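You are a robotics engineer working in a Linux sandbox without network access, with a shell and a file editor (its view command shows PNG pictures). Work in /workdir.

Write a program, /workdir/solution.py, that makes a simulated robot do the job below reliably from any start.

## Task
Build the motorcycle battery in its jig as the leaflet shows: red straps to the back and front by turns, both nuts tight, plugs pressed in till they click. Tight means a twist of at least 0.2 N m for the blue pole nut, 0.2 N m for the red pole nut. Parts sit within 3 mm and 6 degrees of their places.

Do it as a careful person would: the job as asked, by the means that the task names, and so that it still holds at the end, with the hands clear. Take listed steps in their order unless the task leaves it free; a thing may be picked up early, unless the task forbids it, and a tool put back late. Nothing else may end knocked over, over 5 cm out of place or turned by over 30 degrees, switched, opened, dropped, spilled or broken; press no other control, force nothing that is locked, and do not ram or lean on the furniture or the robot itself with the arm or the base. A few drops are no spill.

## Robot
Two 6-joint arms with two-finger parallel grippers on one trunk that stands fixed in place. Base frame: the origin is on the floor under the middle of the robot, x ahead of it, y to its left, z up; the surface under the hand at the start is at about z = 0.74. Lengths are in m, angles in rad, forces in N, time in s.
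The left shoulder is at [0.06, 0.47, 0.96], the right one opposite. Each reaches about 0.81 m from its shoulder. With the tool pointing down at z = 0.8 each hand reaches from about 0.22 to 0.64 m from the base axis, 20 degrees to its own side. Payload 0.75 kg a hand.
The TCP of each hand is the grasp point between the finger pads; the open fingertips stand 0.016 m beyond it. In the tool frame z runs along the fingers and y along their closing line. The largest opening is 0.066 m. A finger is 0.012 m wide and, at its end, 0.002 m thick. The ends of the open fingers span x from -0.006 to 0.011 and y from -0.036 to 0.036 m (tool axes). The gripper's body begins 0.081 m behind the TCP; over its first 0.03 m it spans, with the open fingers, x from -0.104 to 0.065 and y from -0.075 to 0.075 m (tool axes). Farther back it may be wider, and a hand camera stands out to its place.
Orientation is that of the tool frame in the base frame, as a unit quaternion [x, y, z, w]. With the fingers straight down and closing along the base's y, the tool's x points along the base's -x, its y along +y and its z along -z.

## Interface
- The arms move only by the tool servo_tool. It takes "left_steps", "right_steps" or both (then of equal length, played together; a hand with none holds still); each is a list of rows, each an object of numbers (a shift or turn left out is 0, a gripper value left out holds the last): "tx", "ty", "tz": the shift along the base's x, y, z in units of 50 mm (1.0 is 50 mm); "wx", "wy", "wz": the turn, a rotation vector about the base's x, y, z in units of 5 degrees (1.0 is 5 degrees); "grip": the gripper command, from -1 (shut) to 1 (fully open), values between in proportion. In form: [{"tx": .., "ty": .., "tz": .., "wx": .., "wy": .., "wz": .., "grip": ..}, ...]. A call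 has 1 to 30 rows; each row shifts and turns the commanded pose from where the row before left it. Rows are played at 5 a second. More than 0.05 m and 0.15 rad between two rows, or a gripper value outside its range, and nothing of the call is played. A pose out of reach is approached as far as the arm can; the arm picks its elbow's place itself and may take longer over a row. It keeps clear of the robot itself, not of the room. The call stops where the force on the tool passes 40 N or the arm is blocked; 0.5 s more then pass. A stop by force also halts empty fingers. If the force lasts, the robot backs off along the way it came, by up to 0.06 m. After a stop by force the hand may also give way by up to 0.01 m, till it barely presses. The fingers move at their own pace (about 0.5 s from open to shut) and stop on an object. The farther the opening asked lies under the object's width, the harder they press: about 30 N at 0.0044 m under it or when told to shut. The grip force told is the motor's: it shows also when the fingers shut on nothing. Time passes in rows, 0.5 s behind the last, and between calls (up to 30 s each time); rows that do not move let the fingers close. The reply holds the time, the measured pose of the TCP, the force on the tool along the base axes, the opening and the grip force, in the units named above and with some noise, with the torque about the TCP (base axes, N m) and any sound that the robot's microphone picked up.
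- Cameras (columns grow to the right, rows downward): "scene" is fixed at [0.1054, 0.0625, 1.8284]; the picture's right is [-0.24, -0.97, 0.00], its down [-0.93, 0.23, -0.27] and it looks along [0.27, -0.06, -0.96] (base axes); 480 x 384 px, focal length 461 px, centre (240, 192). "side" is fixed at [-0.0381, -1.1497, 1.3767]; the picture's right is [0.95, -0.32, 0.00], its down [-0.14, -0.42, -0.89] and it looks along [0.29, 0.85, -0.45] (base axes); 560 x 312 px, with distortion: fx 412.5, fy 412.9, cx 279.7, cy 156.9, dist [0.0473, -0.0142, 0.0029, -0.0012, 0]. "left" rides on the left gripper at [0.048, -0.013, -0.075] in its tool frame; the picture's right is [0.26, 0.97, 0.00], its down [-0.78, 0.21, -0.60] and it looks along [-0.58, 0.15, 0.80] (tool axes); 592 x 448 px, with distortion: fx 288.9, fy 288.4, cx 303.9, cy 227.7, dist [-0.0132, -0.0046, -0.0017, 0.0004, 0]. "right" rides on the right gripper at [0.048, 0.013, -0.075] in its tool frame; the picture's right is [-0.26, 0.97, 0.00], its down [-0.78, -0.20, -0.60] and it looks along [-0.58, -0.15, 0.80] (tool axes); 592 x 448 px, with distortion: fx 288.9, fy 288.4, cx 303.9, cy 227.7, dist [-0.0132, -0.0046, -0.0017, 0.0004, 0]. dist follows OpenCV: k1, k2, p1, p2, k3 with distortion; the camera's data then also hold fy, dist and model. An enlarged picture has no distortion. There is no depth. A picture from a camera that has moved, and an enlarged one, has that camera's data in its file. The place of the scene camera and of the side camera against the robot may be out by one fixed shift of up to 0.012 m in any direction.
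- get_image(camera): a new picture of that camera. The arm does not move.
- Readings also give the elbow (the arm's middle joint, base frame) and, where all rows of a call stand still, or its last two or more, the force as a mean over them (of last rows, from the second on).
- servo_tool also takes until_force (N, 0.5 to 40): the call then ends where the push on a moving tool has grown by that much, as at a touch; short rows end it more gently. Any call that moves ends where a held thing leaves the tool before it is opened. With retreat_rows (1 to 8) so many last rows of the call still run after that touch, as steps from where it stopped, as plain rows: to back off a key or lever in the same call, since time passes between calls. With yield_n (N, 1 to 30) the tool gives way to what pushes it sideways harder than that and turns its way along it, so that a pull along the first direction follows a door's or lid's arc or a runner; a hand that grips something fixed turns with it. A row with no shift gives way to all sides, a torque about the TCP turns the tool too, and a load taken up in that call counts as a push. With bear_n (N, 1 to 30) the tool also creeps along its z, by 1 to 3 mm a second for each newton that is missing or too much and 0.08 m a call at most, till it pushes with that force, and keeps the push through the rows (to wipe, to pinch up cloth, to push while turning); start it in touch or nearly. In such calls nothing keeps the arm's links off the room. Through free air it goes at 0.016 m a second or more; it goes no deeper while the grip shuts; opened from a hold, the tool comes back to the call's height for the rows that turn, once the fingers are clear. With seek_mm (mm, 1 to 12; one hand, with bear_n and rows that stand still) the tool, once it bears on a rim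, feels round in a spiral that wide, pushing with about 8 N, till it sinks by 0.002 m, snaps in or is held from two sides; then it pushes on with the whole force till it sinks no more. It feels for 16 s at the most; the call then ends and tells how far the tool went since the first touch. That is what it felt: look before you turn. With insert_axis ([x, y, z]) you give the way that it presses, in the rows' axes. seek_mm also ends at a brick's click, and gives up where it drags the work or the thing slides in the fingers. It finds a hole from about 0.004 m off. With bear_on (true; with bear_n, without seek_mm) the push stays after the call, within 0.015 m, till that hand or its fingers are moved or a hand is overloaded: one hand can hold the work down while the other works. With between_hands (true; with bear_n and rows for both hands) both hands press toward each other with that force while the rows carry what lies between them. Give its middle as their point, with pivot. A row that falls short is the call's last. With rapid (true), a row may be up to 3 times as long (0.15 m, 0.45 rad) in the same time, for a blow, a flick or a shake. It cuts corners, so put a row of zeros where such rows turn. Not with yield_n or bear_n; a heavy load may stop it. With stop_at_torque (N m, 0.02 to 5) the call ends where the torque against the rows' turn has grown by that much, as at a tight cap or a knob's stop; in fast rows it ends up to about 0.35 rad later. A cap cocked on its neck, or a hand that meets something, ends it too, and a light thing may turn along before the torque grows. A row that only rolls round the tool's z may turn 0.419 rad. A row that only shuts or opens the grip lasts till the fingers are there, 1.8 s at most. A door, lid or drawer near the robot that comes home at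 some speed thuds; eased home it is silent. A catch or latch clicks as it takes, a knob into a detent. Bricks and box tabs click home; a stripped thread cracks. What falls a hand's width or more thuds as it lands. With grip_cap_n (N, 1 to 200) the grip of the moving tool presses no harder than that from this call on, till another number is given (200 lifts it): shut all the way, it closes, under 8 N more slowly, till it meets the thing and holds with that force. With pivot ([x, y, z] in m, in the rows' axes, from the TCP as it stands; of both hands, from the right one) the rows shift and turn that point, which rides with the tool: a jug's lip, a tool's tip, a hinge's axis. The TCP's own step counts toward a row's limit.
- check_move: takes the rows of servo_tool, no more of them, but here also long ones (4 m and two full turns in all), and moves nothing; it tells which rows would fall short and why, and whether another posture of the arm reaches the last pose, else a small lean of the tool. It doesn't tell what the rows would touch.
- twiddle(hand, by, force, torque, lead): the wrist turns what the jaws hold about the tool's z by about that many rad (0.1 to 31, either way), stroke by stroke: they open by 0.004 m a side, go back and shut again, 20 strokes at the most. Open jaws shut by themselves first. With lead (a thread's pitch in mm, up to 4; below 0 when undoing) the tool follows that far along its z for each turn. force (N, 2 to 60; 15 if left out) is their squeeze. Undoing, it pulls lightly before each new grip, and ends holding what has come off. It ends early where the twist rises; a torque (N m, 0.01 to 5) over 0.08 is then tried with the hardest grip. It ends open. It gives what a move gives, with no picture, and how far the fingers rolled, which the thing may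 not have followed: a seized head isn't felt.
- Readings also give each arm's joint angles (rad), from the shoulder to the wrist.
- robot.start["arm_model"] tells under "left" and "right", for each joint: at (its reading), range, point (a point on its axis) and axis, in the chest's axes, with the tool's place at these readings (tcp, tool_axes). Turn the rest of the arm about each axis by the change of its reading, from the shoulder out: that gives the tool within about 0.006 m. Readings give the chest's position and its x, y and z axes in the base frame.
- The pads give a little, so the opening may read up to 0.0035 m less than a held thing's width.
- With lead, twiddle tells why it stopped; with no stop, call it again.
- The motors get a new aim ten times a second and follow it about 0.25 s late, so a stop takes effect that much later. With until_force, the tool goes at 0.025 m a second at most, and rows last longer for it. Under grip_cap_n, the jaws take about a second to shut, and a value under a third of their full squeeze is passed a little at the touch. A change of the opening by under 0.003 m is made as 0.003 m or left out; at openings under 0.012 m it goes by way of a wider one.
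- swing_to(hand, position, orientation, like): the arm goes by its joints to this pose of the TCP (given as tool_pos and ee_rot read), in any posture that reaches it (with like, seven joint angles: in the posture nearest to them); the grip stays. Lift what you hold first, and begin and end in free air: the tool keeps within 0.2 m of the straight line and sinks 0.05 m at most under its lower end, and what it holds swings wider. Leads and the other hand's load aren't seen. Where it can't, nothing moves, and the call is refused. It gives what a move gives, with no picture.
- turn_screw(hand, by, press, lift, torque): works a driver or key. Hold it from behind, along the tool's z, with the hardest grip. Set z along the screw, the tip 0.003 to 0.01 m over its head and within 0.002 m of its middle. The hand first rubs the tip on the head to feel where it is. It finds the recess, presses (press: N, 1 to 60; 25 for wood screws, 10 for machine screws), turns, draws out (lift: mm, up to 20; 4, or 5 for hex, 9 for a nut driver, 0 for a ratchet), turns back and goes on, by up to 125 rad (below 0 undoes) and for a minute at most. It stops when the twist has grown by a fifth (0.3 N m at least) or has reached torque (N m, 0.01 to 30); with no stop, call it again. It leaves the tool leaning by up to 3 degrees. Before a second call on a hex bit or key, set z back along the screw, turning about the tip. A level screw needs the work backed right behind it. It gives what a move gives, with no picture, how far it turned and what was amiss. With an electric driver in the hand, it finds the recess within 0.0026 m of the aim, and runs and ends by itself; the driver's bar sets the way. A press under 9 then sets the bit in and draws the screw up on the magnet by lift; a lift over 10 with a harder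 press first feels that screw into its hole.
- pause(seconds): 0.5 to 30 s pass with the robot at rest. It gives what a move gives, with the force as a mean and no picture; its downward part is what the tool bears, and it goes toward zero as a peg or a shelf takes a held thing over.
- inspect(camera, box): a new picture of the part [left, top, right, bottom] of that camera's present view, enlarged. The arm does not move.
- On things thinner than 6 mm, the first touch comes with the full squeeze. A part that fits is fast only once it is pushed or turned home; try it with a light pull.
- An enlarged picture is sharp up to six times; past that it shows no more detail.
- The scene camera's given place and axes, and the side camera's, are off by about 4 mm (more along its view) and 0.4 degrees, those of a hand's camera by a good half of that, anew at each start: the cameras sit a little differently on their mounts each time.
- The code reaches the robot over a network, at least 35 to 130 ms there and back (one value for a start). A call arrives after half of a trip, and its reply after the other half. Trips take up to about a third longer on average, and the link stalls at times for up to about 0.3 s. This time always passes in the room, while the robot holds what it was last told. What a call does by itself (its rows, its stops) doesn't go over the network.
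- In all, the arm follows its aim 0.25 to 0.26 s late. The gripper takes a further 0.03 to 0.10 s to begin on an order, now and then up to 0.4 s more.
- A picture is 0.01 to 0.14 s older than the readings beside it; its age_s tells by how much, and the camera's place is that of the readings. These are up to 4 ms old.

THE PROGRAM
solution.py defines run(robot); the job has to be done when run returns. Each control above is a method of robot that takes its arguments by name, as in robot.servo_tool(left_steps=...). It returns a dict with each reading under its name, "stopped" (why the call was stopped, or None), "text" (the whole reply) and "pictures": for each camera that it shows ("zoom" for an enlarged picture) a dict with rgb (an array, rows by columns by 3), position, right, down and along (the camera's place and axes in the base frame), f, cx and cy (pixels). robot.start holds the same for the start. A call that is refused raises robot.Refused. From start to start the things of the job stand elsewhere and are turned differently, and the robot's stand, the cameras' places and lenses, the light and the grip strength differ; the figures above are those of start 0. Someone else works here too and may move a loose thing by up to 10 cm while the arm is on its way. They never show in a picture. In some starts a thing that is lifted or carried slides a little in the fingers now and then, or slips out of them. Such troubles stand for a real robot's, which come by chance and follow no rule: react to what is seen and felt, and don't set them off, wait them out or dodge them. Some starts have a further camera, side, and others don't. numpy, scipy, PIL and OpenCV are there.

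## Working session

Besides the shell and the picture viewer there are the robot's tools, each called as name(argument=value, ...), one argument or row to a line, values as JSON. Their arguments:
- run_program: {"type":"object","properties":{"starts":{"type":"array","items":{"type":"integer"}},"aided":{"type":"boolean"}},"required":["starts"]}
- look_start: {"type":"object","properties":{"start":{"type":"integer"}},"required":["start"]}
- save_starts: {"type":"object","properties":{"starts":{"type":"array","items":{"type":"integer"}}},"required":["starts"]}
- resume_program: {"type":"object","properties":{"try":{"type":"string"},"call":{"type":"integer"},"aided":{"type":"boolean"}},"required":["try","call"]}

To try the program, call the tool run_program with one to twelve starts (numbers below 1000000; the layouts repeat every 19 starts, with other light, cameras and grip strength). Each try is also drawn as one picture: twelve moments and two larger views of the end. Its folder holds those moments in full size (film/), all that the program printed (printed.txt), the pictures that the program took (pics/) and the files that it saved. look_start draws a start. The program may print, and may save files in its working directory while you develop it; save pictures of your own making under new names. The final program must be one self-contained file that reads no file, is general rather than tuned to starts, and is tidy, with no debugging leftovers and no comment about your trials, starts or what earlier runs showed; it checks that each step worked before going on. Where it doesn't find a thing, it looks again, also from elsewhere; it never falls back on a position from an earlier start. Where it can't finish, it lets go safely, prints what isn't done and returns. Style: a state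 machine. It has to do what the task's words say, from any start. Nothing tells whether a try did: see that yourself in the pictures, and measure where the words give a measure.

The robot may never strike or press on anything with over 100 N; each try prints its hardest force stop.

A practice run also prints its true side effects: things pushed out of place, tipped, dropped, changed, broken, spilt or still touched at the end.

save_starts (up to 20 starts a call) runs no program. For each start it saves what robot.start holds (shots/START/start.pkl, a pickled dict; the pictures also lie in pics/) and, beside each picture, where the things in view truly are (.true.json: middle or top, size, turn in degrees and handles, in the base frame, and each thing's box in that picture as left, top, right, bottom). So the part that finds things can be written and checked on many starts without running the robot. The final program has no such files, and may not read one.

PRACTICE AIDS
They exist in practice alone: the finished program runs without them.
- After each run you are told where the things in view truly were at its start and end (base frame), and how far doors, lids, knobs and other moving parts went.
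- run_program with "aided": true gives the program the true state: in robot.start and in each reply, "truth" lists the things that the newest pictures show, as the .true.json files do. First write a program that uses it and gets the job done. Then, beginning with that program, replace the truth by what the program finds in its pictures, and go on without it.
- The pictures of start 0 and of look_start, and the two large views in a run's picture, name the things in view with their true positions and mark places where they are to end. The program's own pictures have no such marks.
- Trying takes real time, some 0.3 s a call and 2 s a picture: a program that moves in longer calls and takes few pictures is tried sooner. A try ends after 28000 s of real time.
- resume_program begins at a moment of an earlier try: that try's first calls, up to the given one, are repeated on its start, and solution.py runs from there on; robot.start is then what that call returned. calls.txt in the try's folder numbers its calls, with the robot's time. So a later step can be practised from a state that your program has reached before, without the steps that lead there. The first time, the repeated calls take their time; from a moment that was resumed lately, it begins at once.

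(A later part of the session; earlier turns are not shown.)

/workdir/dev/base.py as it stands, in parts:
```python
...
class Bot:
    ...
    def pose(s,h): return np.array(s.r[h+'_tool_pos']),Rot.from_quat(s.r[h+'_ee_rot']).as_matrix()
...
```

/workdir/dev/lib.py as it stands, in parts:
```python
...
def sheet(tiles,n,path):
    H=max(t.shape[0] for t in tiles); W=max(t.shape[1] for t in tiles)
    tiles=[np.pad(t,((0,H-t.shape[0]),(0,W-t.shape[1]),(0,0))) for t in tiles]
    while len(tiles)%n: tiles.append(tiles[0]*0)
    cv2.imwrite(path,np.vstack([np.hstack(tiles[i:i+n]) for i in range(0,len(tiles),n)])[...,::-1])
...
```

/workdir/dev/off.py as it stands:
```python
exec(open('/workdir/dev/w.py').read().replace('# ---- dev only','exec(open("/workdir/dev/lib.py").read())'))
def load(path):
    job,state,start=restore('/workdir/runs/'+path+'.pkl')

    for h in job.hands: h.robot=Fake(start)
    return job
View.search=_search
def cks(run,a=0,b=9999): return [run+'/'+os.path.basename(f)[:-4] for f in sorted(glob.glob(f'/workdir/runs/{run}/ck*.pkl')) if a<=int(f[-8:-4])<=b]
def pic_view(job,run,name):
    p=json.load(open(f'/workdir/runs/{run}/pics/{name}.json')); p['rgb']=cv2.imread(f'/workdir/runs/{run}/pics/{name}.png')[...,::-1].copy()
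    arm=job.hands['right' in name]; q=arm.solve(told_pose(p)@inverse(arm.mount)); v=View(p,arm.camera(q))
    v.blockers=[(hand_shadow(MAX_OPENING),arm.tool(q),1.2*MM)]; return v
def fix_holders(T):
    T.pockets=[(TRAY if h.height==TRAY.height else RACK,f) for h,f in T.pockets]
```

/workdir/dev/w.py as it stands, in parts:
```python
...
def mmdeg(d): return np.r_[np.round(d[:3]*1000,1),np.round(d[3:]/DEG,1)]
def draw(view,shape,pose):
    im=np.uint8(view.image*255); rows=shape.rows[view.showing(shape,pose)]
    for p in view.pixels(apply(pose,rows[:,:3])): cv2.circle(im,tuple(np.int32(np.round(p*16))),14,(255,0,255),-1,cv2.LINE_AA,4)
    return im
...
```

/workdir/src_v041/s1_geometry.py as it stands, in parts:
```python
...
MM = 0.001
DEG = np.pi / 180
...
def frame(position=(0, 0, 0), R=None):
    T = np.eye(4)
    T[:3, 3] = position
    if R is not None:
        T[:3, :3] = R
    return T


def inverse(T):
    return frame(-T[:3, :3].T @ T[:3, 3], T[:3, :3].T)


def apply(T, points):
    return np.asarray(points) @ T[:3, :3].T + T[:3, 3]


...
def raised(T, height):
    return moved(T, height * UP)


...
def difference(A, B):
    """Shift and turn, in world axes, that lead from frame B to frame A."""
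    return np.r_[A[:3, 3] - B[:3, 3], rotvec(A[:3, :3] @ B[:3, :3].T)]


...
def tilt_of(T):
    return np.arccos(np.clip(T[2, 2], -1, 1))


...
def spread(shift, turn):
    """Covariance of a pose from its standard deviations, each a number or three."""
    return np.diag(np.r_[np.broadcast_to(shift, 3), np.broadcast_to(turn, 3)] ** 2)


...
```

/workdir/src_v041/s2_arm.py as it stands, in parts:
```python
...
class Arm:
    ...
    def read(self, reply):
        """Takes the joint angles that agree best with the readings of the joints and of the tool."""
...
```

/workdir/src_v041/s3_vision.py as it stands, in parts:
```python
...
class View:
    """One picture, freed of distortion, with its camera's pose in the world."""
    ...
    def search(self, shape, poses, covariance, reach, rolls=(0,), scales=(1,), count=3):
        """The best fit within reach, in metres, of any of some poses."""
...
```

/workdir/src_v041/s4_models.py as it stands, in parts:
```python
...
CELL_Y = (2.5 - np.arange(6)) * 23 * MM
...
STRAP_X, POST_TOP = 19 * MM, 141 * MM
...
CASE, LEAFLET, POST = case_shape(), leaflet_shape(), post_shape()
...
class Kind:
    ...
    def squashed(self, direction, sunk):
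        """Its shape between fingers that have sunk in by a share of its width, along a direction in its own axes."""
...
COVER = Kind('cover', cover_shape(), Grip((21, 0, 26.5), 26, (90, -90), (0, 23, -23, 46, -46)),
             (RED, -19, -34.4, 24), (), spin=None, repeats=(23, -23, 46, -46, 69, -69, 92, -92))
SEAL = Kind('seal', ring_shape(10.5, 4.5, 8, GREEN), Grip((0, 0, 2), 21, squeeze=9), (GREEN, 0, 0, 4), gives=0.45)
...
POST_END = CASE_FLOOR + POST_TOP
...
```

View /workdir/pics/s.png

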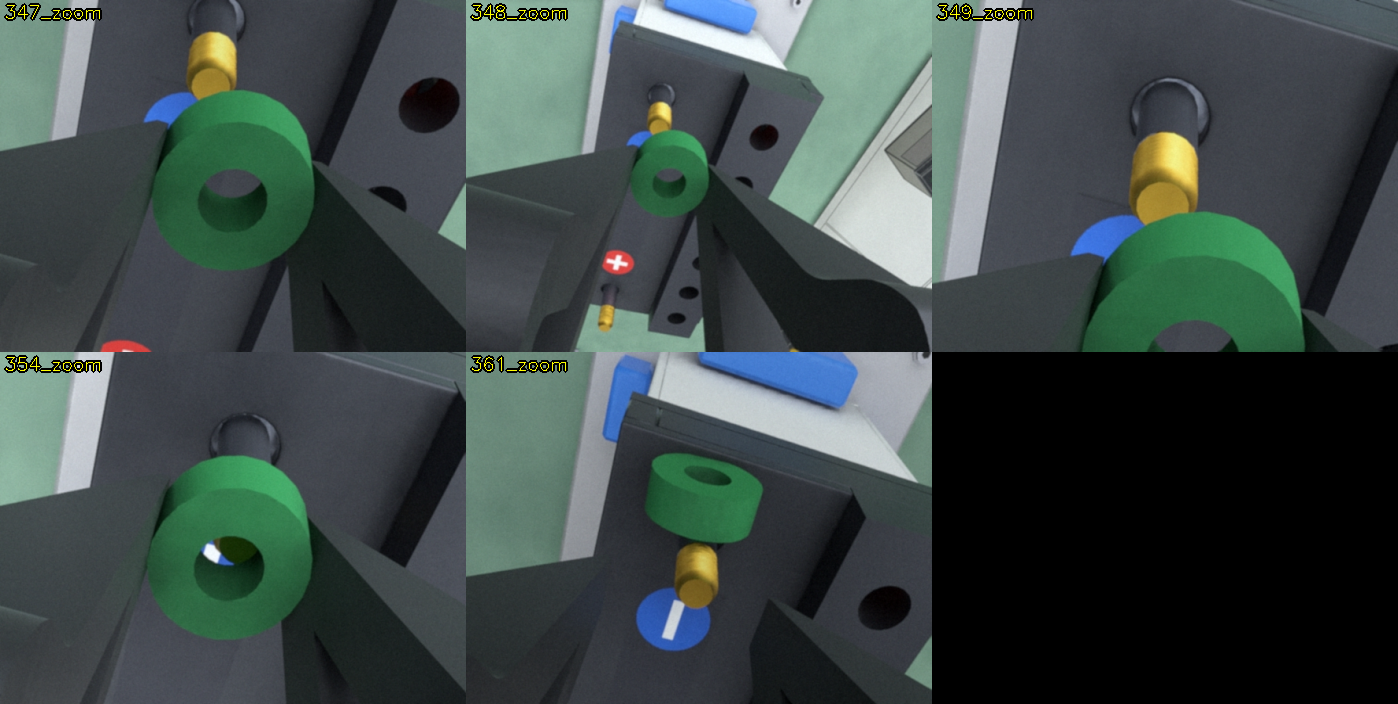

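```bash
cd /workdir; cat > dev/t3.py <<'E'
exec(open('/workdir/dev/off.py').read())
def V(n):
    p=json.load(open(f'/workdir/runs/042_start105/pics/{n}_zoom.json')); p['rgb']=cv2.imread(f'/workdir/runs/042_start105/pics/{n}_zoom.png')[...,::-1].copy(); return View(p)
tiles=[]
v=V(348); g=frame((0.411,0.14,0.841)); C=spread(0.01,0.04)
cov=v.search(COVER.shape,[g],C,0.025,np.arange(-6,7,2)*DEG,(0.93,1,1.07),8); print('cover',cov.score,mmdeg(difference(cov.pose,g))); tiles.append(draw(v,COVER.shape,cov.pose))
top=cov.pose@frame((-STRAP_X,CELL_Y[0],POST_END-101*MM)); v=V(349)
post=v.search(POST,[top],spread(np.array([1.2,1.2,0.3])*MM,0.1*DEG),2*MM); print('post',post.score,mmdeg(difference(post.pose,top))); tiles.append(draw(v,POST,post.pose))
for n,h in((347,28),(354,-5)):
    v=V(n); best=None
    for s in(0.0,0.05,0.1):
        sh=SEAL.squashed(np.array([1.,0,0]),s); f=v.search(sh,[raised(top,h*MM)],spread(np.array([3,3,3])*MM,4*DEG),5*MM,scales=(.95,1,1.05),count=6)
        print(n,s,'%.2f'%f.score,np.round(apply(inverse(post.pose),f.pose[:3,3])*1000,1),'tilt',np.round(tilt_of(inverse(top)@f.pose)/DEG,1))
    im=draw(v,sh,f.pose); c2=v.search(COVER.shape,[cov.pose],spread(0.003,0.002),0.004); print('  cover',c2.score,mmdeg(difference(c2.pose,cov.pose)))
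    draw(v,COVER.shape,cov.pose,im,(0,255,255)); tiles.append(draw(v,POST,post.pose,im,(255,255,0)))
sheet(tiles,2,'/workdir/pics/s.png')
E
python3 dev/t3.py; grep -h "^# tap.*entry 26.5" -A1 runs/04[03]*/log.txt runs/03[68]*/log.txt | grep tap | awk '{gsub(/[][]/," "); print $5}' | sort -n | tr '\n' ' '
```

```text
cover 0.48343511223210006 [-5.  -6.6  5.8 -3.6  1.8  0.6]
post 0.6628126309374646 [-0.  -0.5  0.1  0.  -0.   0. ]
347 0.0 0.51 [ 3.5  1.1 26.5] tilt 1.9
347 0.05 0.60 [ 3.3  2.  27.7] tilt 0.9
347 0.1 0.73 [ 3.3  2.5 28.2] tilt 1.0
  cover 0.2877137261989871 [-0.1  0.1  0.3 -0.   0.   0. ]
10.5 12.4 13. 13.3 13.4 13.5 13.5 13.5 13.6 13.6 13.9 14. 14.1 14.1 14.1 14.2 14.3 14.3 14.5 14.5 14.6 14.7 14.9 14.9 14.9 15.1 15.1 15.2 15.2 15.4 15.7 15.9 16.2 16.5 16.8 17. 17.2 17.6 18.5 18.5 18.8 19.4 19.5 21.4 21.6 22.2 22.4 22.6 22.8 22.9 24.7 25. 25. 25.1 25.2 25.2 25.4 25.8 25.8 25.8 25.8 25.9 26.2 26.2 26.4 26.8 Traceback (most recent call last):
  File "/workdir/dev/t3.py", line 15, in <module>
    draw(v,COVER.shape,cov.pose,im,(0,255,255)); tiles.append(draw(v,POST,post.pose,im,(255,255,0)))
    ~~~~^^^^^^^^^^^^^^^^^^^^^^^^^^^^^^^^^^^^^^^
TypeError: draw() takes 3 positional arguments but 5 were given
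```

View /workdir/pics/s.png

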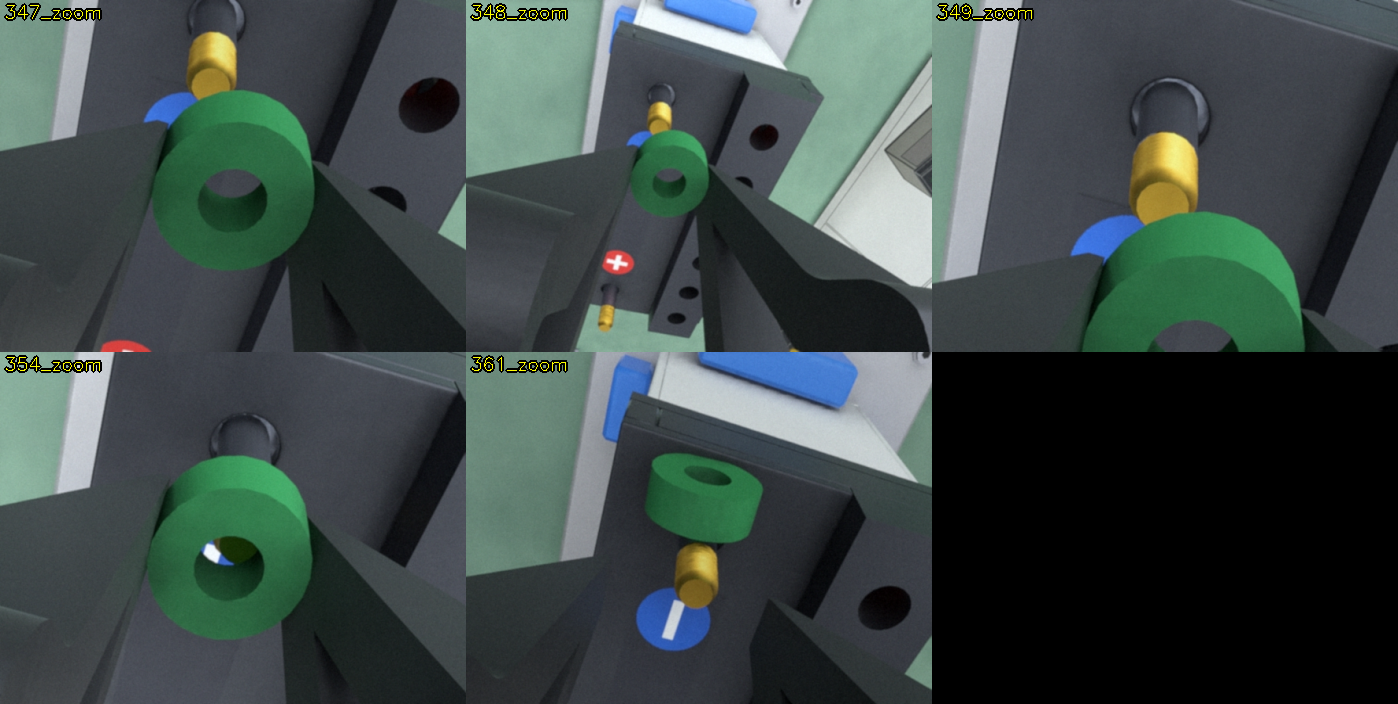

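```bash
cd /workdir && ls && diff -r src src_v041; cmp solution.py solution_v041.py && echo same; wc -l src/* solution.py
```

```text
__pycache__
dev
mont.py
pics
runs
shots
solution.py
solution_v041.py
src
src_old1
src_old2
src_old3
src_old4
src_old5
src_old6
src_old7
src_old8
src_old9
src_v041
start0
diff -r src/s6_plan.py src_v041/s6_plan.py
377c377
<                     or (middle + shift)[0] < min(table.case[0, 3] + TABLE_FRONT + 0.05, middle[0] - MM)):
---
>                     or (middle + shift)[0] < table.case[0, 3] + TABLE_FRONT + 0.05):
same
   175 src/s1_geometry.py
   243 src/s2_arm.py
   270 src/s3_vision.py
   283 src/s4_models.py
   260 src/s5_look.py
   417 src/s6_plan.py
   299 src/s7_skills.py
   363 src/s8_job.py
  2310 solution.py
  4620 total
```

```bash
cd /workdir && cat src/s7_skills.py
```

```text
# ---------------------------------------------------------------- handling parts

LIGHT = 5           # N with which the fingers push a part about, or let it swing


def allow(level, height, tilt=1.0, turn=1.0):
    return np.array([level * MM, level * MM, height * MM, tilt * DEG, tilt * DEG, turn * DEG])


class Hand(Arm):
    """An arm with what it holds."""

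    def __init__(self, robot, name):
        super().__init__(robot, name)
        self.part, self.hold = None, None       # hold: the part's pose in the tool's axes
        self.width = 0.0                        # of the part, between the fingers
        self.parked = False

    def foot(self):
        return FINGERTIP if self.part is None else self.hold[:3, 3]

    def held_pose(self):
        return self.tool() @ self.hold

    def load(self):
        """Points all over the hand and what it holds, in the tool's axes."""
        return np.r_[HAND_CLOUD, apply(self.hold, self.part.kind.cloud)]

    def offset(self, tool):
        """Where the fingertips, or the foot of what they hold, are against where they would be at a pose."""
        return apply(self.tool(), self.foot()) - apply(tool, self.foot())

    # Moving

    def upright_path(self, tool, start, end, step=0.025):
        heights = np.linspace(start, end, int(abs(end - start) / step) + 2)[1:]
        return [self.joints_for(hover(self, tool, h, self.foot())) for h in heights]

    def lift(self, height, step=0.008):
        self.play(self.upright_path(self.tool(), 0, height, step))

    def rise(self):
        height = TRAVEL - apply(self.tool(), self.foot())[2]
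        if height > 0.005:
            self.lift(height, 0.025)

    def travel(self, tool):
        self.parked = False
        self.rise()
        self.sweep(tool, self.foot())

    def approach(self, table, tool, height):
        """Goes to a height above a pose: with a load by a low way if there is one, or else over everything."""
        route = self.part and low_route(self, table, hover(self, tool, height, self.foot()))
        if route:
            self.play([self.joints_for(pose) for pose in route + route[-1:] * 2])
            top = apply(route[-1], self.foot())[2] - apply(tool, self.foot())[2]
        else:
            top = max(height, TRAVEL - apply(tool, self.foot())[2])
            self.travel(hover(self, tool, top, self.foot()))
        if top > height + MM and np.linalg.norm(self.offset(raised(tool, top))) < 0.03:
            path = self.upright_path(tool, top, height)
            self.play(path + path[-1:] * 2)
        if np.linalg.norm(self.offset(raised(tool, height))) > 0.02:
            raise Blocked

    def draw_out(self, table):
        """Takes a group from between its neighbours toward the robot, if that way is free."""
        relief, load = Relief(table.obstacles(self.part), 9 * MM), self.load()
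        tools = [moved(self.tool(), -d * table.case[:3, 0]) for d in np.arange(1, 7) * 0.015]
        if all(relief.headroom(apply(tool, load)).min() > 6 * MM and self.strain(tool) < 1
               and trunk_gap(self, tool) > 0.008 for tool in tools):
            self.play([self.joints_for(tool) for tool in tools])

    def park(self, aside=0.42):
        if self.parked != aside:
            self.travel(frame((0.25, -aside * self.side, 1.03), hand_axes(0, 0)))
            self.parked = aside

    def lower(self, tool, end, force, step=2.5 * MM, enough=-np.inf):
        """Goes down toward a height above a pose till it is low enough or held back; gives the height it got to.

        The joints' friction can stop a move too, so a stop only counts if the next try gets no farther.
        """
        height = self.offset(tool)[2]
        for attempt in range(5):
            arrived = self.play(self.upright_path(tool, height, end, step), touching=True, until_force=force + attempt)
            before, height = height, self.offset(tool)[2]
            if arrived or height < enough or attempt and before - height < 0.4 * MM:
                break
        return height

    # Looking

    def view_of(self, table, shape, pose, spare, but=()):
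        view = look(self, around(shape, pose, spare))
        view.blockers += table.blockers([self.part, *but])
        if self.part:
            view.blockers.append((self.part.kind.shape, self.held_pose(), 0.5 * MM))
        return view

    def register(self, table, shape, pose):
        """The shift and turn by which the case, or its cover, shows off its pose from here."""
        view = self.view_of(table, shape, pose, 0, [shape])
        fit = view.search(shape, [pose], seen_from(self, pose) + spread(2 * MM, 0.4 * DEG), 6 * MM)
        return fit.pose @ inverse(pose) if fit.score > 0.35 else np.eye(4)

    def post_shift(self, table, top):
        """How far a post, which has some play, stands off the pose of its top."""
        view = self.view_of(table, POST, top, 6 * MM, [part for part in table.parts if part.fitted])
        fit = view.search(POST, [top], spread(np.array([1.2, 1.2, 0.3]) * MM, 0.1 * DEG), 2 * MM)
        return (fit.pose - top)[:3, 3] * (fit.score > 0.4)

    def inspect_hold(self):
        """Measures how the part sits in the fingers, in which it may have slid and turned."""
        if self.opening < self.width - 7 * MM:
            raise Lost
        shape, tool = self.part.kind.squashed(self.hold[1, :3], 1 - self.opening / self.width), self.tool()
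        covariance = carried(inverse(self.hold) @ frame(FINGERTIP),
                             spread(np.array([2, 0.5, 2]) * MM, np.array([1, 6, 1.5]) * DEG))
        best = None
        for pitch, reach in ((6, 4 * MM), (60, 10 * MM)):
            poses = [tool @ turned_about(FINGERTIP, rot_y(a * DEG)) @ self.hold
                     for a in sorted(range(-pitch, pitch + 1, 6), key=abs)]
            view = look(self, np.concatenate([around(shape, guess, reach) for guess in poses]))
            fit = view.search(shape, poses, covariance, reach)
            best = fit if best is None or fit.score > best.score + 0.1 else best
            if best.score > 0.45:
                break
        if best.score > 0.35:
            self.hold = inverse(tool) @ best.pose

    # Taking and leaving

    def reach_down(self, tool):
        """Brings the open fingers around a part; tells whether they got there."""
        for height in (0.02, 0.012):
            if not self.go(raised(tool, height), 0.008):
                return False
            self.align(raised(tool, height), allow(1.8, 4, 2, 2), FINGERTIP, 2)
        depth = 0.0
        for _ in range(3):
            height = self.lower(tool, -depth, 6, 3 * MM, 1.5 * MM)
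            if height < 1.5 * MM:
                break
            depth += min(height, 6 * MM)
        if np.linalg.norm(self.offset(tool)[:2]) > 2 * MM or self.offset(tool)[2] < -3 * MM:
            self.align(raised(tool, max(self.offset(tool)[2], 0)), allow(2, 2.5, 2, 2), FINGERTIP, 3)
        return np.linalg.norm(self.offset(tool)[:2]) < 5 * MM and abs(self.offset(tool)[2]) < 4 * MM

    def close_on(self, part, grasp, width, squeeze):
        """Shuts the fingers, gently till they have centred the part, and tells whether they have it."""
        for force in (LIGHT, LIGHT, LIGHT, 2.5 * LIGHT):
            self.grip(0, grip_cap_n=force)
            if self.opening < width + 3 * MM:
                break
        if force != squeeze:
            self.grip(0, grip_cap_n=squeeze)
        if not width - 7 * MM < self.opening < width + 3 * MM:
            return False
        slip = untwist(frame(-FINGERTIP) @ inverse(self.tool()) @ part.pose @ grasp @ frame(FINGERTIP))
        self.part, self.width, part.supplied = part, width, False
        self.hold = frame(FINGERTIP) @ twist(slip * (1, 0, 1, 0, 1, 0)) @ frame(-FINGERTIP) @ inverse(grasp)
        return True

    def swing_up(self, grasp):
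        """Raises a lightly held group over its foot, so that it swings upright between the fingers."""
        pose, tool = self.held_pose(), self.tool()
        spoke = apply(tool, FINGERTIP) - pose[:3, 3]
        swing = rotvec(Rotation.align_vectors([UP], [spoke])[0].as_matrix())
        sink = pose[2, 3] - TABLE if pose[2, 3] < TABLE + 0.012 else 0
        self.play([self.joints_for(moved(tool, rot(t * swing) @ spoke - spoke - t * sink * UP))
                   for t in np.linspace(0.1, 1, 12)], touching=True)
        self.lift(0.012, 4 * MM)
        self.grip(0, grip_cap_n=BY_STRAPS.squeeze)
        self.hold = inverse(grasp)
        self.inspect_hold()

    def release(self):
        part, self.part = self.part, None
        part.pose = self.held_pose()
        self.grip(self.width + 6 * MM)
        self.lift(0.035)

    def let_go(self):
        """Leaves the held part on whatever is right under it."""
        self.lower(self.tool(), TABLE - self.held_pose()[2, 3], 5)
        self.release()

    # Fitting

    def tap(self, target, step, inside):
        """Lowers the part over a target till it is held back or inside; gives where its foot got to."""
        tool = target @ inverse(self.hold)
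        above = raised(tool, step.entry + 5 * MM)
        self.go(above, 5 * MM)
        self.align(above, allow(0.6 * step.catch / MM, 2.5, 1.2, 6 if step.kind.round else 0.8), self.foot(), 4)
        self.lower(tool, step.entry - step.depth - 8 * MM, 5, 1.5 * MM, inside)
        return self.offset(tool)

    def enter(self, target, step):
        """Taps where the way in most likely is, till the part goes in. Each miss rules a place out.

        A nut only sinks a little, which is told against a tap on the rim of its post. A ring that
        is held back soon after it seems in may have tipped in the fingers instead.
        """
        places = np.array(list(itertools.product(np.arange(-6, 6.1, 0.5), repeat=2))) * MM
        ray = unit((target - self.camera())[:2, 3])
        belief = np.exp(-((places @ ray / (1.7 * MM)) ** 2 + (places @ (ray[1], -ray[0]) / MM) ** 2) / 2)

        def takes(place):
            return np.exp(-(np.linalg.norm(places - place, axis=-1) / step.catch) ** 4)

        inside = step.entry - step.depth
        if step.kind in NUTS:
            rim = self.tap(moved(target, 4 * MM * unit(self.tool()[:3, 1] * (1, 1, 0))), step, inside)[2]
            inside = np.clip(rim - step.entry, -1.5 * MM, 1.5 * MM) + step.entry - 1.5 * MM
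        for attempt in range(6):
            if attempt or step.kind in NUTS:
                self.lift(5 * MM, 3 * MM)
                self.inspect_hold()
            aim = places[np.argmax(takes(places[:, None]) @ belief)]
            reached = self.tap(moved(target, (*aim, 0)), step, inside)
            if reached[2] < inside:
                if step.kind in RINGS and reached[2] > inside - 4 * MM:
                    self.inspect_hold()
                return tilt_of(self.held_pose()) < 12 * DEG
            belief *= 1 - 0.9 * takes(aim + reached[:2])
        return False

    def push_home(self, target):
        """Lowers a part that has gone in till it sits; gives its height over the target."""
        tool = target @ inverse(self.hold)
        for _ in range(2):
            tool = moved(tool, self.offset(tool) * (0.5, 0.5, 0))
            height = self.lower(tool, -5 * MM, 6, 4 * MM if self.offset(tool)[2] > 0.03 else 1.5 * MM, 2 * MM)
            if height < 2.5 * MM:
                break
        return height

    def push_till_click(self, tool):
        for force in (13, 20, 27):
            if not self.clicked:
                self.play(self.upright_path(tool, self.offset(tool)[2], -(4 + 0.7 * force) * MM, 1.5 * MM),
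                          touching=True, until_force=force)
        self.play([self.q])

    def press(self, point):
        """Presses down on a point with the shut fingertips till there is a click."""
        R = self.tool()[:3, :3]
        corner = FINGERTIP - (5 * MM * np.sign(R[2, 0]) if abs(R[2, 0]) > 0.15 else 0, 0, 0)
        tool = frame(point - R @ corner, R)
        self.grip(0, grip_cap_n=15)
        self.go(raised(tool, 0.008), 0.008)
        self.align(raised(tool, 0.008), allow(1.5, 3, 3, 5), FINGERTIP, 3)
        self.push_till_click(tool)
        self.lift(0.03)

    def screw_on(self, nut, lean, first, last, height):
        """Turns a nut that stands so high over its seat, stroke by stroke; tells whether it got tight."""
        seat, grip = raised(nut.pose, -height), nut.kind.grip

        def grasp(turn, rise):
            return raised(seat, rise) @ grip.grasp(turn, 0, lean)

        def arc(start, end, rise, sink=0.0):
            count = int(abs(end - start) / 0.135) + 1
            return [self.joints_for(grasp(start + (end - start) * k / count, rise - sink * k / count))
                    for k in range(1, count + 1)]

        def turn_now(near):
            return near + difference(self.tool(), grasp(near, 0))[5]

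        turn, turned, firm = first, 0.0, 0
        while turned < 2 * np.pi * (height / PITCH + 4):
            rise = max(height - turned / (2 * np.pi) * PITCH, 0)
            self.play(arc(turn, first, rise))
            self.align(grasp(first, rise), allow(1.2, 2, 2, 5), grip.pad, 2)
            if turned < 2 * np.pi:      # till its thread holds the nut, it is kept down on the post
                rise += min(self.offset(grasp(first, rise))[2], 0) - 3 * MM
            self.grip(0, grip_cap_n=grip.squeeze)
            if self.opening < grip.width - 4 * MM:
                return False
            before = self.q[5]
            free = self.play(arc(first, last, rise, (first - last) / (2 * np.pi) * PITCH), True, stop_at_torque=0.2)
            turn = last if free else turn_now(first - min(abs(self.q[5] - before), first - last))
            turned += first - turn
            while not free and turn > last and self.opening > grip.width - 3.5 * MM:
                self.servo([{'wz': -0.6}, {}, {}], pivot=(seat - self.tool())[:3, 3].tolist())
                turn -= 0.6 * 5 * DEG
                torque = self.torque @ self.tool()[:3, 2] / self.tool()[2, 2]
                firm += torque > FIRM
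                if torque > TIGHT or firm > 4:
                    self.grip(grip.width + 9 * MM)
                    return True
            self.grip(grip.width + 9 * MM)
        return False
```

```bash
cd /workdir && cat src/s8_job.py
```

```text
# ---------------------------------------------------------------- the job

class State(enum.Enum):
    FIND_FIXTURES = enum.auto()
    CALIBRATE = enum.auto()
    SURVEY = enum.auto()
    CHOOSE = enum.auto()
    PUSH = enum.auto()
    PICK = enum.auto()
    SET_DOWN = enum.auto()
    FIT = enum.auto()
    CHECK = enum.auto()
    TIGHTEN = enum.auto()
    LOST = enum.auto()
    BLOCKED = enum.auto()
    FINISH = enum.auto()
    END = enum.auto()


class Job:
    """Each state is the method of its name, which gives the next state."""

    SETBACKS = 12           # allowed for any one step

    def __init__(self, robot):
        self.hands = [Hand(robot, 'left'), Hand(robot, 'right')]
        self.scene = SceneCamera(robot)
        self.random = np.random.default_rng(0)
        self.steps = leaflet_steps(1)       # those still to do
        self.table = None
        self.last_seen = None               # where to begin looking for what is missing
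        self.move = None
        self.target = None                  # the present step's seat, as the working hand sees it
        self.felt_home = False
        self.setbacks = 0

    def setback(self, what, state):
        print(f'{self.steps[0].name}: {what}')
        self.setbacks += 1
        return state

    def missing(self):
        return (Counter(step.kind for step in self.steps)
                - Counter(part.kind for part in self.table.parts if not part.fitted))

    def forget(self, part):
        self.last_seen = part.pose[:3, 3]
        self.table.parts.remove(part)

    def make_way_for(self, hand):
        for other in self.hands:
            if other is not hand:
                other.park()

    def goal(self, part):
        step = self.steps[0]
        return Stance(self.table, part, self.table.case @ step.seat, step.entry + 5 * MM, 6 * MM)

    def seen_seat(self, hand):
        """The shift and turn by which the battery shows off its known place from where a hand is."""
        if self.steps[0].kind in GROUPS + (COVER,):
            return hand.register(self.table, CASE, self.table.case)
        return hand.register(self.table, COVER.shape, self.table.case @ COVER_SEAT)

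    def step_done(self):
        self.move.part.pose, self.move.part.fitted = self.table.case @ self.steps.pop(0).seat, True
        self.setbacks = 0
        return State.CHOOSE

    # States

    def find_fixtures(self):
        case = leaflet = Fit(None, 0.0, -np.inf, None)
        for sides in ((0.42, 0.42), (0.14, 0.42), (0.42, 0.14), (0.6, 0.6), (0.14, 0.14)):
            for hand, aside in zip(self.hands, sides):
                hand.park(aside)
            case = max(case, find_case(self.scene), key=lambda fit: fit.score)
            if case.score > 0.35:
                leaflet = max(leaflet, find_leaflet(self.scene, case.pose), key=lambda fit: fit.evidence)
            if case.score > 0.55 and leaflet.evidence > 25:
                break
        if case.score < 0.35 or leaflet.evidence < 10:
            print('The case or the leaflet was not found.')
            return State.FINISH
        self.table, self.last_seen = Table(case.pose, leaflet.pose), case.pose[:3, 3] - (0.03, 0, 0)
        self.steps = leaflet_steps(-1 if case.pose[1, 3] > 0 else 1)
        return State.CALIBRATE

    def calibrate(self):
        for hand in self.hands:
            self.make_way_for(hand)
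            lenses = []
            for count, tool in zip(range(24), calibration_poses(hand, self.table.case, self.random)):
                hand.travel(tool)
                misses = count - len(hand.sightings)
                sight_case(hand, self.table.case, max(0.27, 0.4 - 0.02 * misses))
                if sum(score > 0.6 for score, _ in lenses) < 3:
                    lenses.append(find_fingers(hand))
                if len(hand.sightings) == 9:
                    break
            if len(hand.sightings) < 5:
                print(f'The {hand.name} hand does not find the case.')
                return State.FINISH
            best = [lens for _, lens in sorted(lenses, key=lambda pair: -pair[0])[:3]]
            hand.lens = best[0] @ twist(np.median([untwist(inverse(best[0]) @ lens) for lens in best], axis=0))
        return State.SURVEY

    def survey(self):
        if self.move and self.move.arm:
            scan(self.move.arm, self.table, self.missing, 0)
        poses = survey_poses(self.hands, self.table, self.last_seen, self.random)
        for count in range(14):
            if not self.missing():
                break
            hand, tool = next(poses)
            self.make_way_for(hand)
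            hand.travel(tool)
            if hand.opening < MAX_OPENING - 3 * MM:
                hand.grip(MAX_OPENING)
            scan(hand, self.table, self.missing, count)
            if self.missing() and count % 7 == 6:
                scan(self.scene, self.table, self.missing, count)
        if self.table.pockets is None:
            self.table.place_holders()
        return State.CHOOSE

    def choose(self):
        if not self.steps or self.setbacks > self.SETBACKS:
            return State.FINISH
        parts = [part for part in self.table.parts if part.kind is self.steps[0].kind and not part.fitted]
        if parts and parts[0].on_thread:
            return State.TIGHTEN
        if not parts:       # it may have been taken for another part of its colour
            for part in list(self.table.parts):
                if part.kind.colour == self.steps[0].kind.colour and not part.fitted:
                    self.forget(part)
            self.setbacks += 2
            return self.setback('no such part is in sight', State.SURVEY)
        self.move = plan(self.table, self.hands, parts, self.goal(parts[0]))
        if self.move.arm is None:
            for part in parts:
                self.forget(part)
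            self.setbacks += 2
            return self.setback('no way to move the part', State.SURVEY)
        return State.PUSH if self.move.grip is SHUT else State.PICK

    def push(self):
        hand, part, reach = self.move.arm, self.move.part, self.move.reach
        self.make_way_for(hand)
        hand.rise()
        hand.grip(0, grip_cap_n=15)
        hand.approach(self.table, part.pose @ reach, 0.04)
        if hand.reach_down(part.pose @ reach):
            hand.go(self.move.target @ reach, 5 * MM, touching=True, until_force=18)
        hand.rise()
        hand.grip(MAX_OPENING)
        self.forget(part)
        return self.setback('the part had to be pushed from where it lay', State.SURVEY)

    def pick(self):
        hand, part, grip, gap, reach = self.move.arm, self.move.part, self.move.grip, self.move.gap, self.move.reach
        self.make_way_for(hand)
        hand.rise()
        hand.grip(grip.width + gap)
        hand.approach(self.table, part.pose @ reach, 0.04)
        expected = part.pose
        for other in self.table.neighbours(part) + [part]:
            view = hand.view_of(self.table, other.shape, other.pose, 0.012, [other])
            fit = refind(view, other, 0.012)
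            found = fit.score > other.kind.sure * max(0.75, (other.kind not in GROUPS) - 0.04 * self.setbacks)
            if found:
                other.pose = fit.pose
        if not found:
            self.forget(part)
            return self.setback('the part is not where it was', State.SURVEY)
        if np.linalg.norm((part.pose - expected)[:3, 3]) > 0.02:
            return self.setback('the part has been moved', State.CHOOSE)
        if part.kind in GROUPS and not sort_group(view, part):
            return self.setback('this is another group, or it stands the other way round', State.CHOOSE)
        if Stance(self.table, part, part.pose, gap=gap).effort(hand, grip, part.pose @ reach, 0.15) == np.inf:
            return self.setback('the part needs another hold', State.CHOOSE)
        in_rack = part.supplied and part.kind.holder is RACK
        swings = grip.swings and tilt_of(part.pose) > 20 * DEG
        if not (hand.reach_down(part.pose @ reach) and hand.close_on(
                part, reach if grip.swings else self.move.grasp, grip.width, LIGHT if swings else grip.squeeze)):
            hand.grip(grip.width + gap)
            hand.lift(0.04)
            part.failures.append((hand, self.move.lean))
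            return self.setback('the fingers missed the part', State.CHOOSE)
        if swings:
            hand.swing_up(self.move.grasp)
        held = hand.tool()
        hand.lift(0.042 if in_rack else 0.028)
        if hand.offset(held)[2] < 0.012:
            hand.release()
            part.failures.append((hand, self.move.lean))
            return self.setback('the part does not come up', State.CHOOSE)
        if in_rack:
            hand.draw_out(self.table)
        return State.FIT if self.move.last else State.SET_DOWN

    def set_down(self):
        """Stands the held part on the table: at the planned spot, or else wherever that is easiest."""
        hand, part = self.move.arm, self.move.part

        def effort(spot):
            return spot.effort(hand, self.move.grip, spot.pose @ inverse(hand.hold), 0.2) + 5 * tilt_of(spot.pose)

        spot = None if self.move.last else Stance(self.table, part, self.move.target)
        if spot:
            hand.approach(self.table, spot.pose @ inverse(hand.hold), 0.04)
        hand.inspect_hold()
        if spot is None or effort(spot) == np.inf:
            spot = min((spot for rest in part.kind.rests for spot in self.table.free_spots(part, rest)), key=effort)
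            hand.approach(self.table, spot.pose @ inverse(hand.hold), 0.04)
        tool = spot.pose @ inverse(hand.hold)
        hand.go(raised(tool, 0.01), 0.006)
        hand.align(raised(tool, 0.01), allow(3, 3, 1, 5), hand.foot(), 3)
        hand.lower(tool, -8 * MM, 4, 1.5 * MM, 0.5 * MM)
        hand.release()
        part.pose = moved(spot.pose, (part.pose - spot.pose)[:3, 3] * (1, 1, 0))
        return State.CHOOSE

    def fit(self):
        step, hand, part = self.steps[0], self.move.arm, self.move.part
        self.target, self.felt_home, hand.clicked = self.move.target, False, False

        def in_reach():
            return self.goal(part).effort(hand, self.move.grip, self.move.target @ inverse(hand.hold), 0.25) < np.inf

        for attempt in range(3):
            if attempt:
                hand.lift(0.025)
            elif in_reach():
                hand.approach(self.table, self.move.target @ inverse(hand.hold), step.entry + 0.028)
            hand.inspect_hold()
            if not in_reach():
                return self.setback('the part has slid too far in the fingers', State.SET_DOWN)
            shown = self.seen_seat(hand)
            self.target = shown @ self.move.target
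            if step.kind in RINGS + NUTS:
                self.target = moved(self.target, hand.post_shift(self.table, raised(self.target, step.entry)))
            if hand.enter(self.target, step):
                break
        else:
            hand.lift(0.025)
            part.failures.append((hand, self.move.lean))
            return self.setback('the part does not go in', State.SET_DOWN)
        if step.kind is PLUG:
            hand.push_till_click(self.target @ inverse(hand.hold))
            self.felt_home = hand.clicked
        elif step.kind not in NUTS:
            self.felt_home = hand.push_home(self.target) < 3.5 * MM
        hand.release()
        if step.kind is PLUG and not hand.clicked:
            hand.press(apply(part.pose, 24 * MM * UP))
            hand.grip(0.04)
        return State.CHECK

    def check(self):
        """Looks whether the part sits at its seat, or a nut on the start of its thread."""
        step, hand, part = self.steps[0], self.move.arm, self.move.part
        if not (self.felt_home or step.kind in NUTS):
            self.target = self.seen_seat(hand) @ self.move.target
        view = hand.view_of(self.table, part.shape, part.pose, 0.012, [part] + [
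            other for other in self.table.parts if other.kind in GROUPS and step.kind not in GROUPS])
        released = max((part.pose - self.target)[2, 3], 0)
        poses = [raised(self.target, h) for h in np.arange(0, released + 4 * MM, 4 * MM)]
        fit = view.search(part.shape, poses, resting(part.kind, self.target, 1.2, 3, 2, 1.5), 3 * MM)
        height = (fit.pose - self.target)[2, 3]
        certain = self.felt_home and step.kind not in RINGS     # a ring that tips over feels home too
        if fit.score < 0.75 * part.kind.sure and not certain:
            self.forget(part)
            return self.setback('the part is not at its seat', State.SURVEY)
        part.pose = raised(self.table.case @ step.seat, height)
        if step.kind in NUTS:
            part.on_thread = True
            return State.TIGHTEN
        allowed = 8 * MM if step.kind in GROUPS else 4.5 * MM if self.felt_home else 2.5 * MM
        if hand.clicked if step.kind is PLUG else certain or height < allowed:
            return self.step_done()
        return self.setback('the part is not home', State.CHOOSE)

    def tighten(self):
        step, nut, grip = self.steps[0], self.move.part, self.move.grip
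        stroke = best_stroke(self.table, self.hands, nut)
        if stroke is None:
            print('No hand can turn the nut.')
            return State.FINISH
        hand, lean, first, last = stroke
        self.make_way_for(hand)
        hand.rise()
        hand.grip(grip.width + 9 * MM)
        hand.approach(self.table, nut.pose @ grip.grasp(first, 0, lean), 0.035)
        seat = self.seen_seat(hand) @ self.table.case @ step.seat

        def find_nut():
            view = hand.view_of(self.table, nut.shape, raised(seat, 5 * MM), 0.01, self.table.parts)
            return view.search(nut.shape, [raised(seat, h * MM) for h in (8, 4, 0)],
                               resting(nut.kind, seat, 1.2, 2, 1.5, 1), 3 * MM)

        fit = find_nut()
        if fit.score < 0.75 * nut.kind.sure:
            self.forget(nut)
            return self.setback('the nut is not on its post', State.SURVEY)
        height = (fit.pose - seat)[2, 3]
        nut.pose = frame(fit.pose[:3, 3], nut.pose[:3, :3])
        tight = hand.reach_down(nut.pose @ grip.grasp(first, 0, lean)) and hand.screw_on(nut, lean, first, last, height)
        hand.grip(grip.width + 9 * MM)
        hand.lift(0.035)
        seat = self.seen_seat(hand) @ self.table.case @ step.seat
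        height = (find_nut().pose - seat)[2, 3]
        nut.pose = raised(self.table.case @ step.seat, height)
        if tight and height < 3.5 * MM:
            return self.step_done()
        nut.on_thread = height < 6 * MM or self.setbacks % 2 == 0       # one that stays high twice is set on anew
        return self.setback('the nut is not tight', State.CHOOSE)

    def lost(self):
        """The fingers may have caught the part elsewhere, so they open before the hand moves."""
        hand, part = self.move.arm, self.move.part
        if hand.part is None:
            hand.grip(self.move.grip.width + 9 * MM)
            return self.setback('the fingers slipped off', State.CHOOSE)
        hand.release()
        if self.move.last and np.linalg.norm((part.pose - self.move.target)[:2, 3]) < 0.02:
            return self.setback('the part slipped from the fingers over its seat', State.CHECK)
        self.forget(part)
        return self.setback('the part slipped from the fingers', State.SURVEY)

    def blocked(self):
        hand, part = self.move.arm, self.move.part
        part.failures.append((hand, self.move.lean))
        self.move = self.move._replace(last=True)
        if hand.part and self.setbacks > self.SETBACKS + 2:
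            hand.let_go()
        return self.setback('the hand did not get there', State.SET_DOWN if hand.part else State.CHOOSE)

    def finish(self):
        print('Not done: ' + ', '.join(step.name for step in self.steps) if self.steps else 'The battery is built.')
        for hand in sorted(self.hands, key=lambda hand: bool(hand.parked)):
            if hand.part:
                hand.let_go()
            elif not hand.parked and hand.opening < 0.035:
                hand.grip(0.035)
            hand.park()
        return State.END


def run(robot):
    job, state = Job(robot), State.FIND_FIXTURES
    while state is not State.END:
        try:
            state = getattr(job, state.name.lower())()
        except Lost:
            state = State.LOST
        except Blocked:
            state = State.BLOCKED
        except robot.Refused as refusal:
            print(f'The robot refused a call: {refusal}')
            state = State.END if state is State.FINISH else State.FINISH
```

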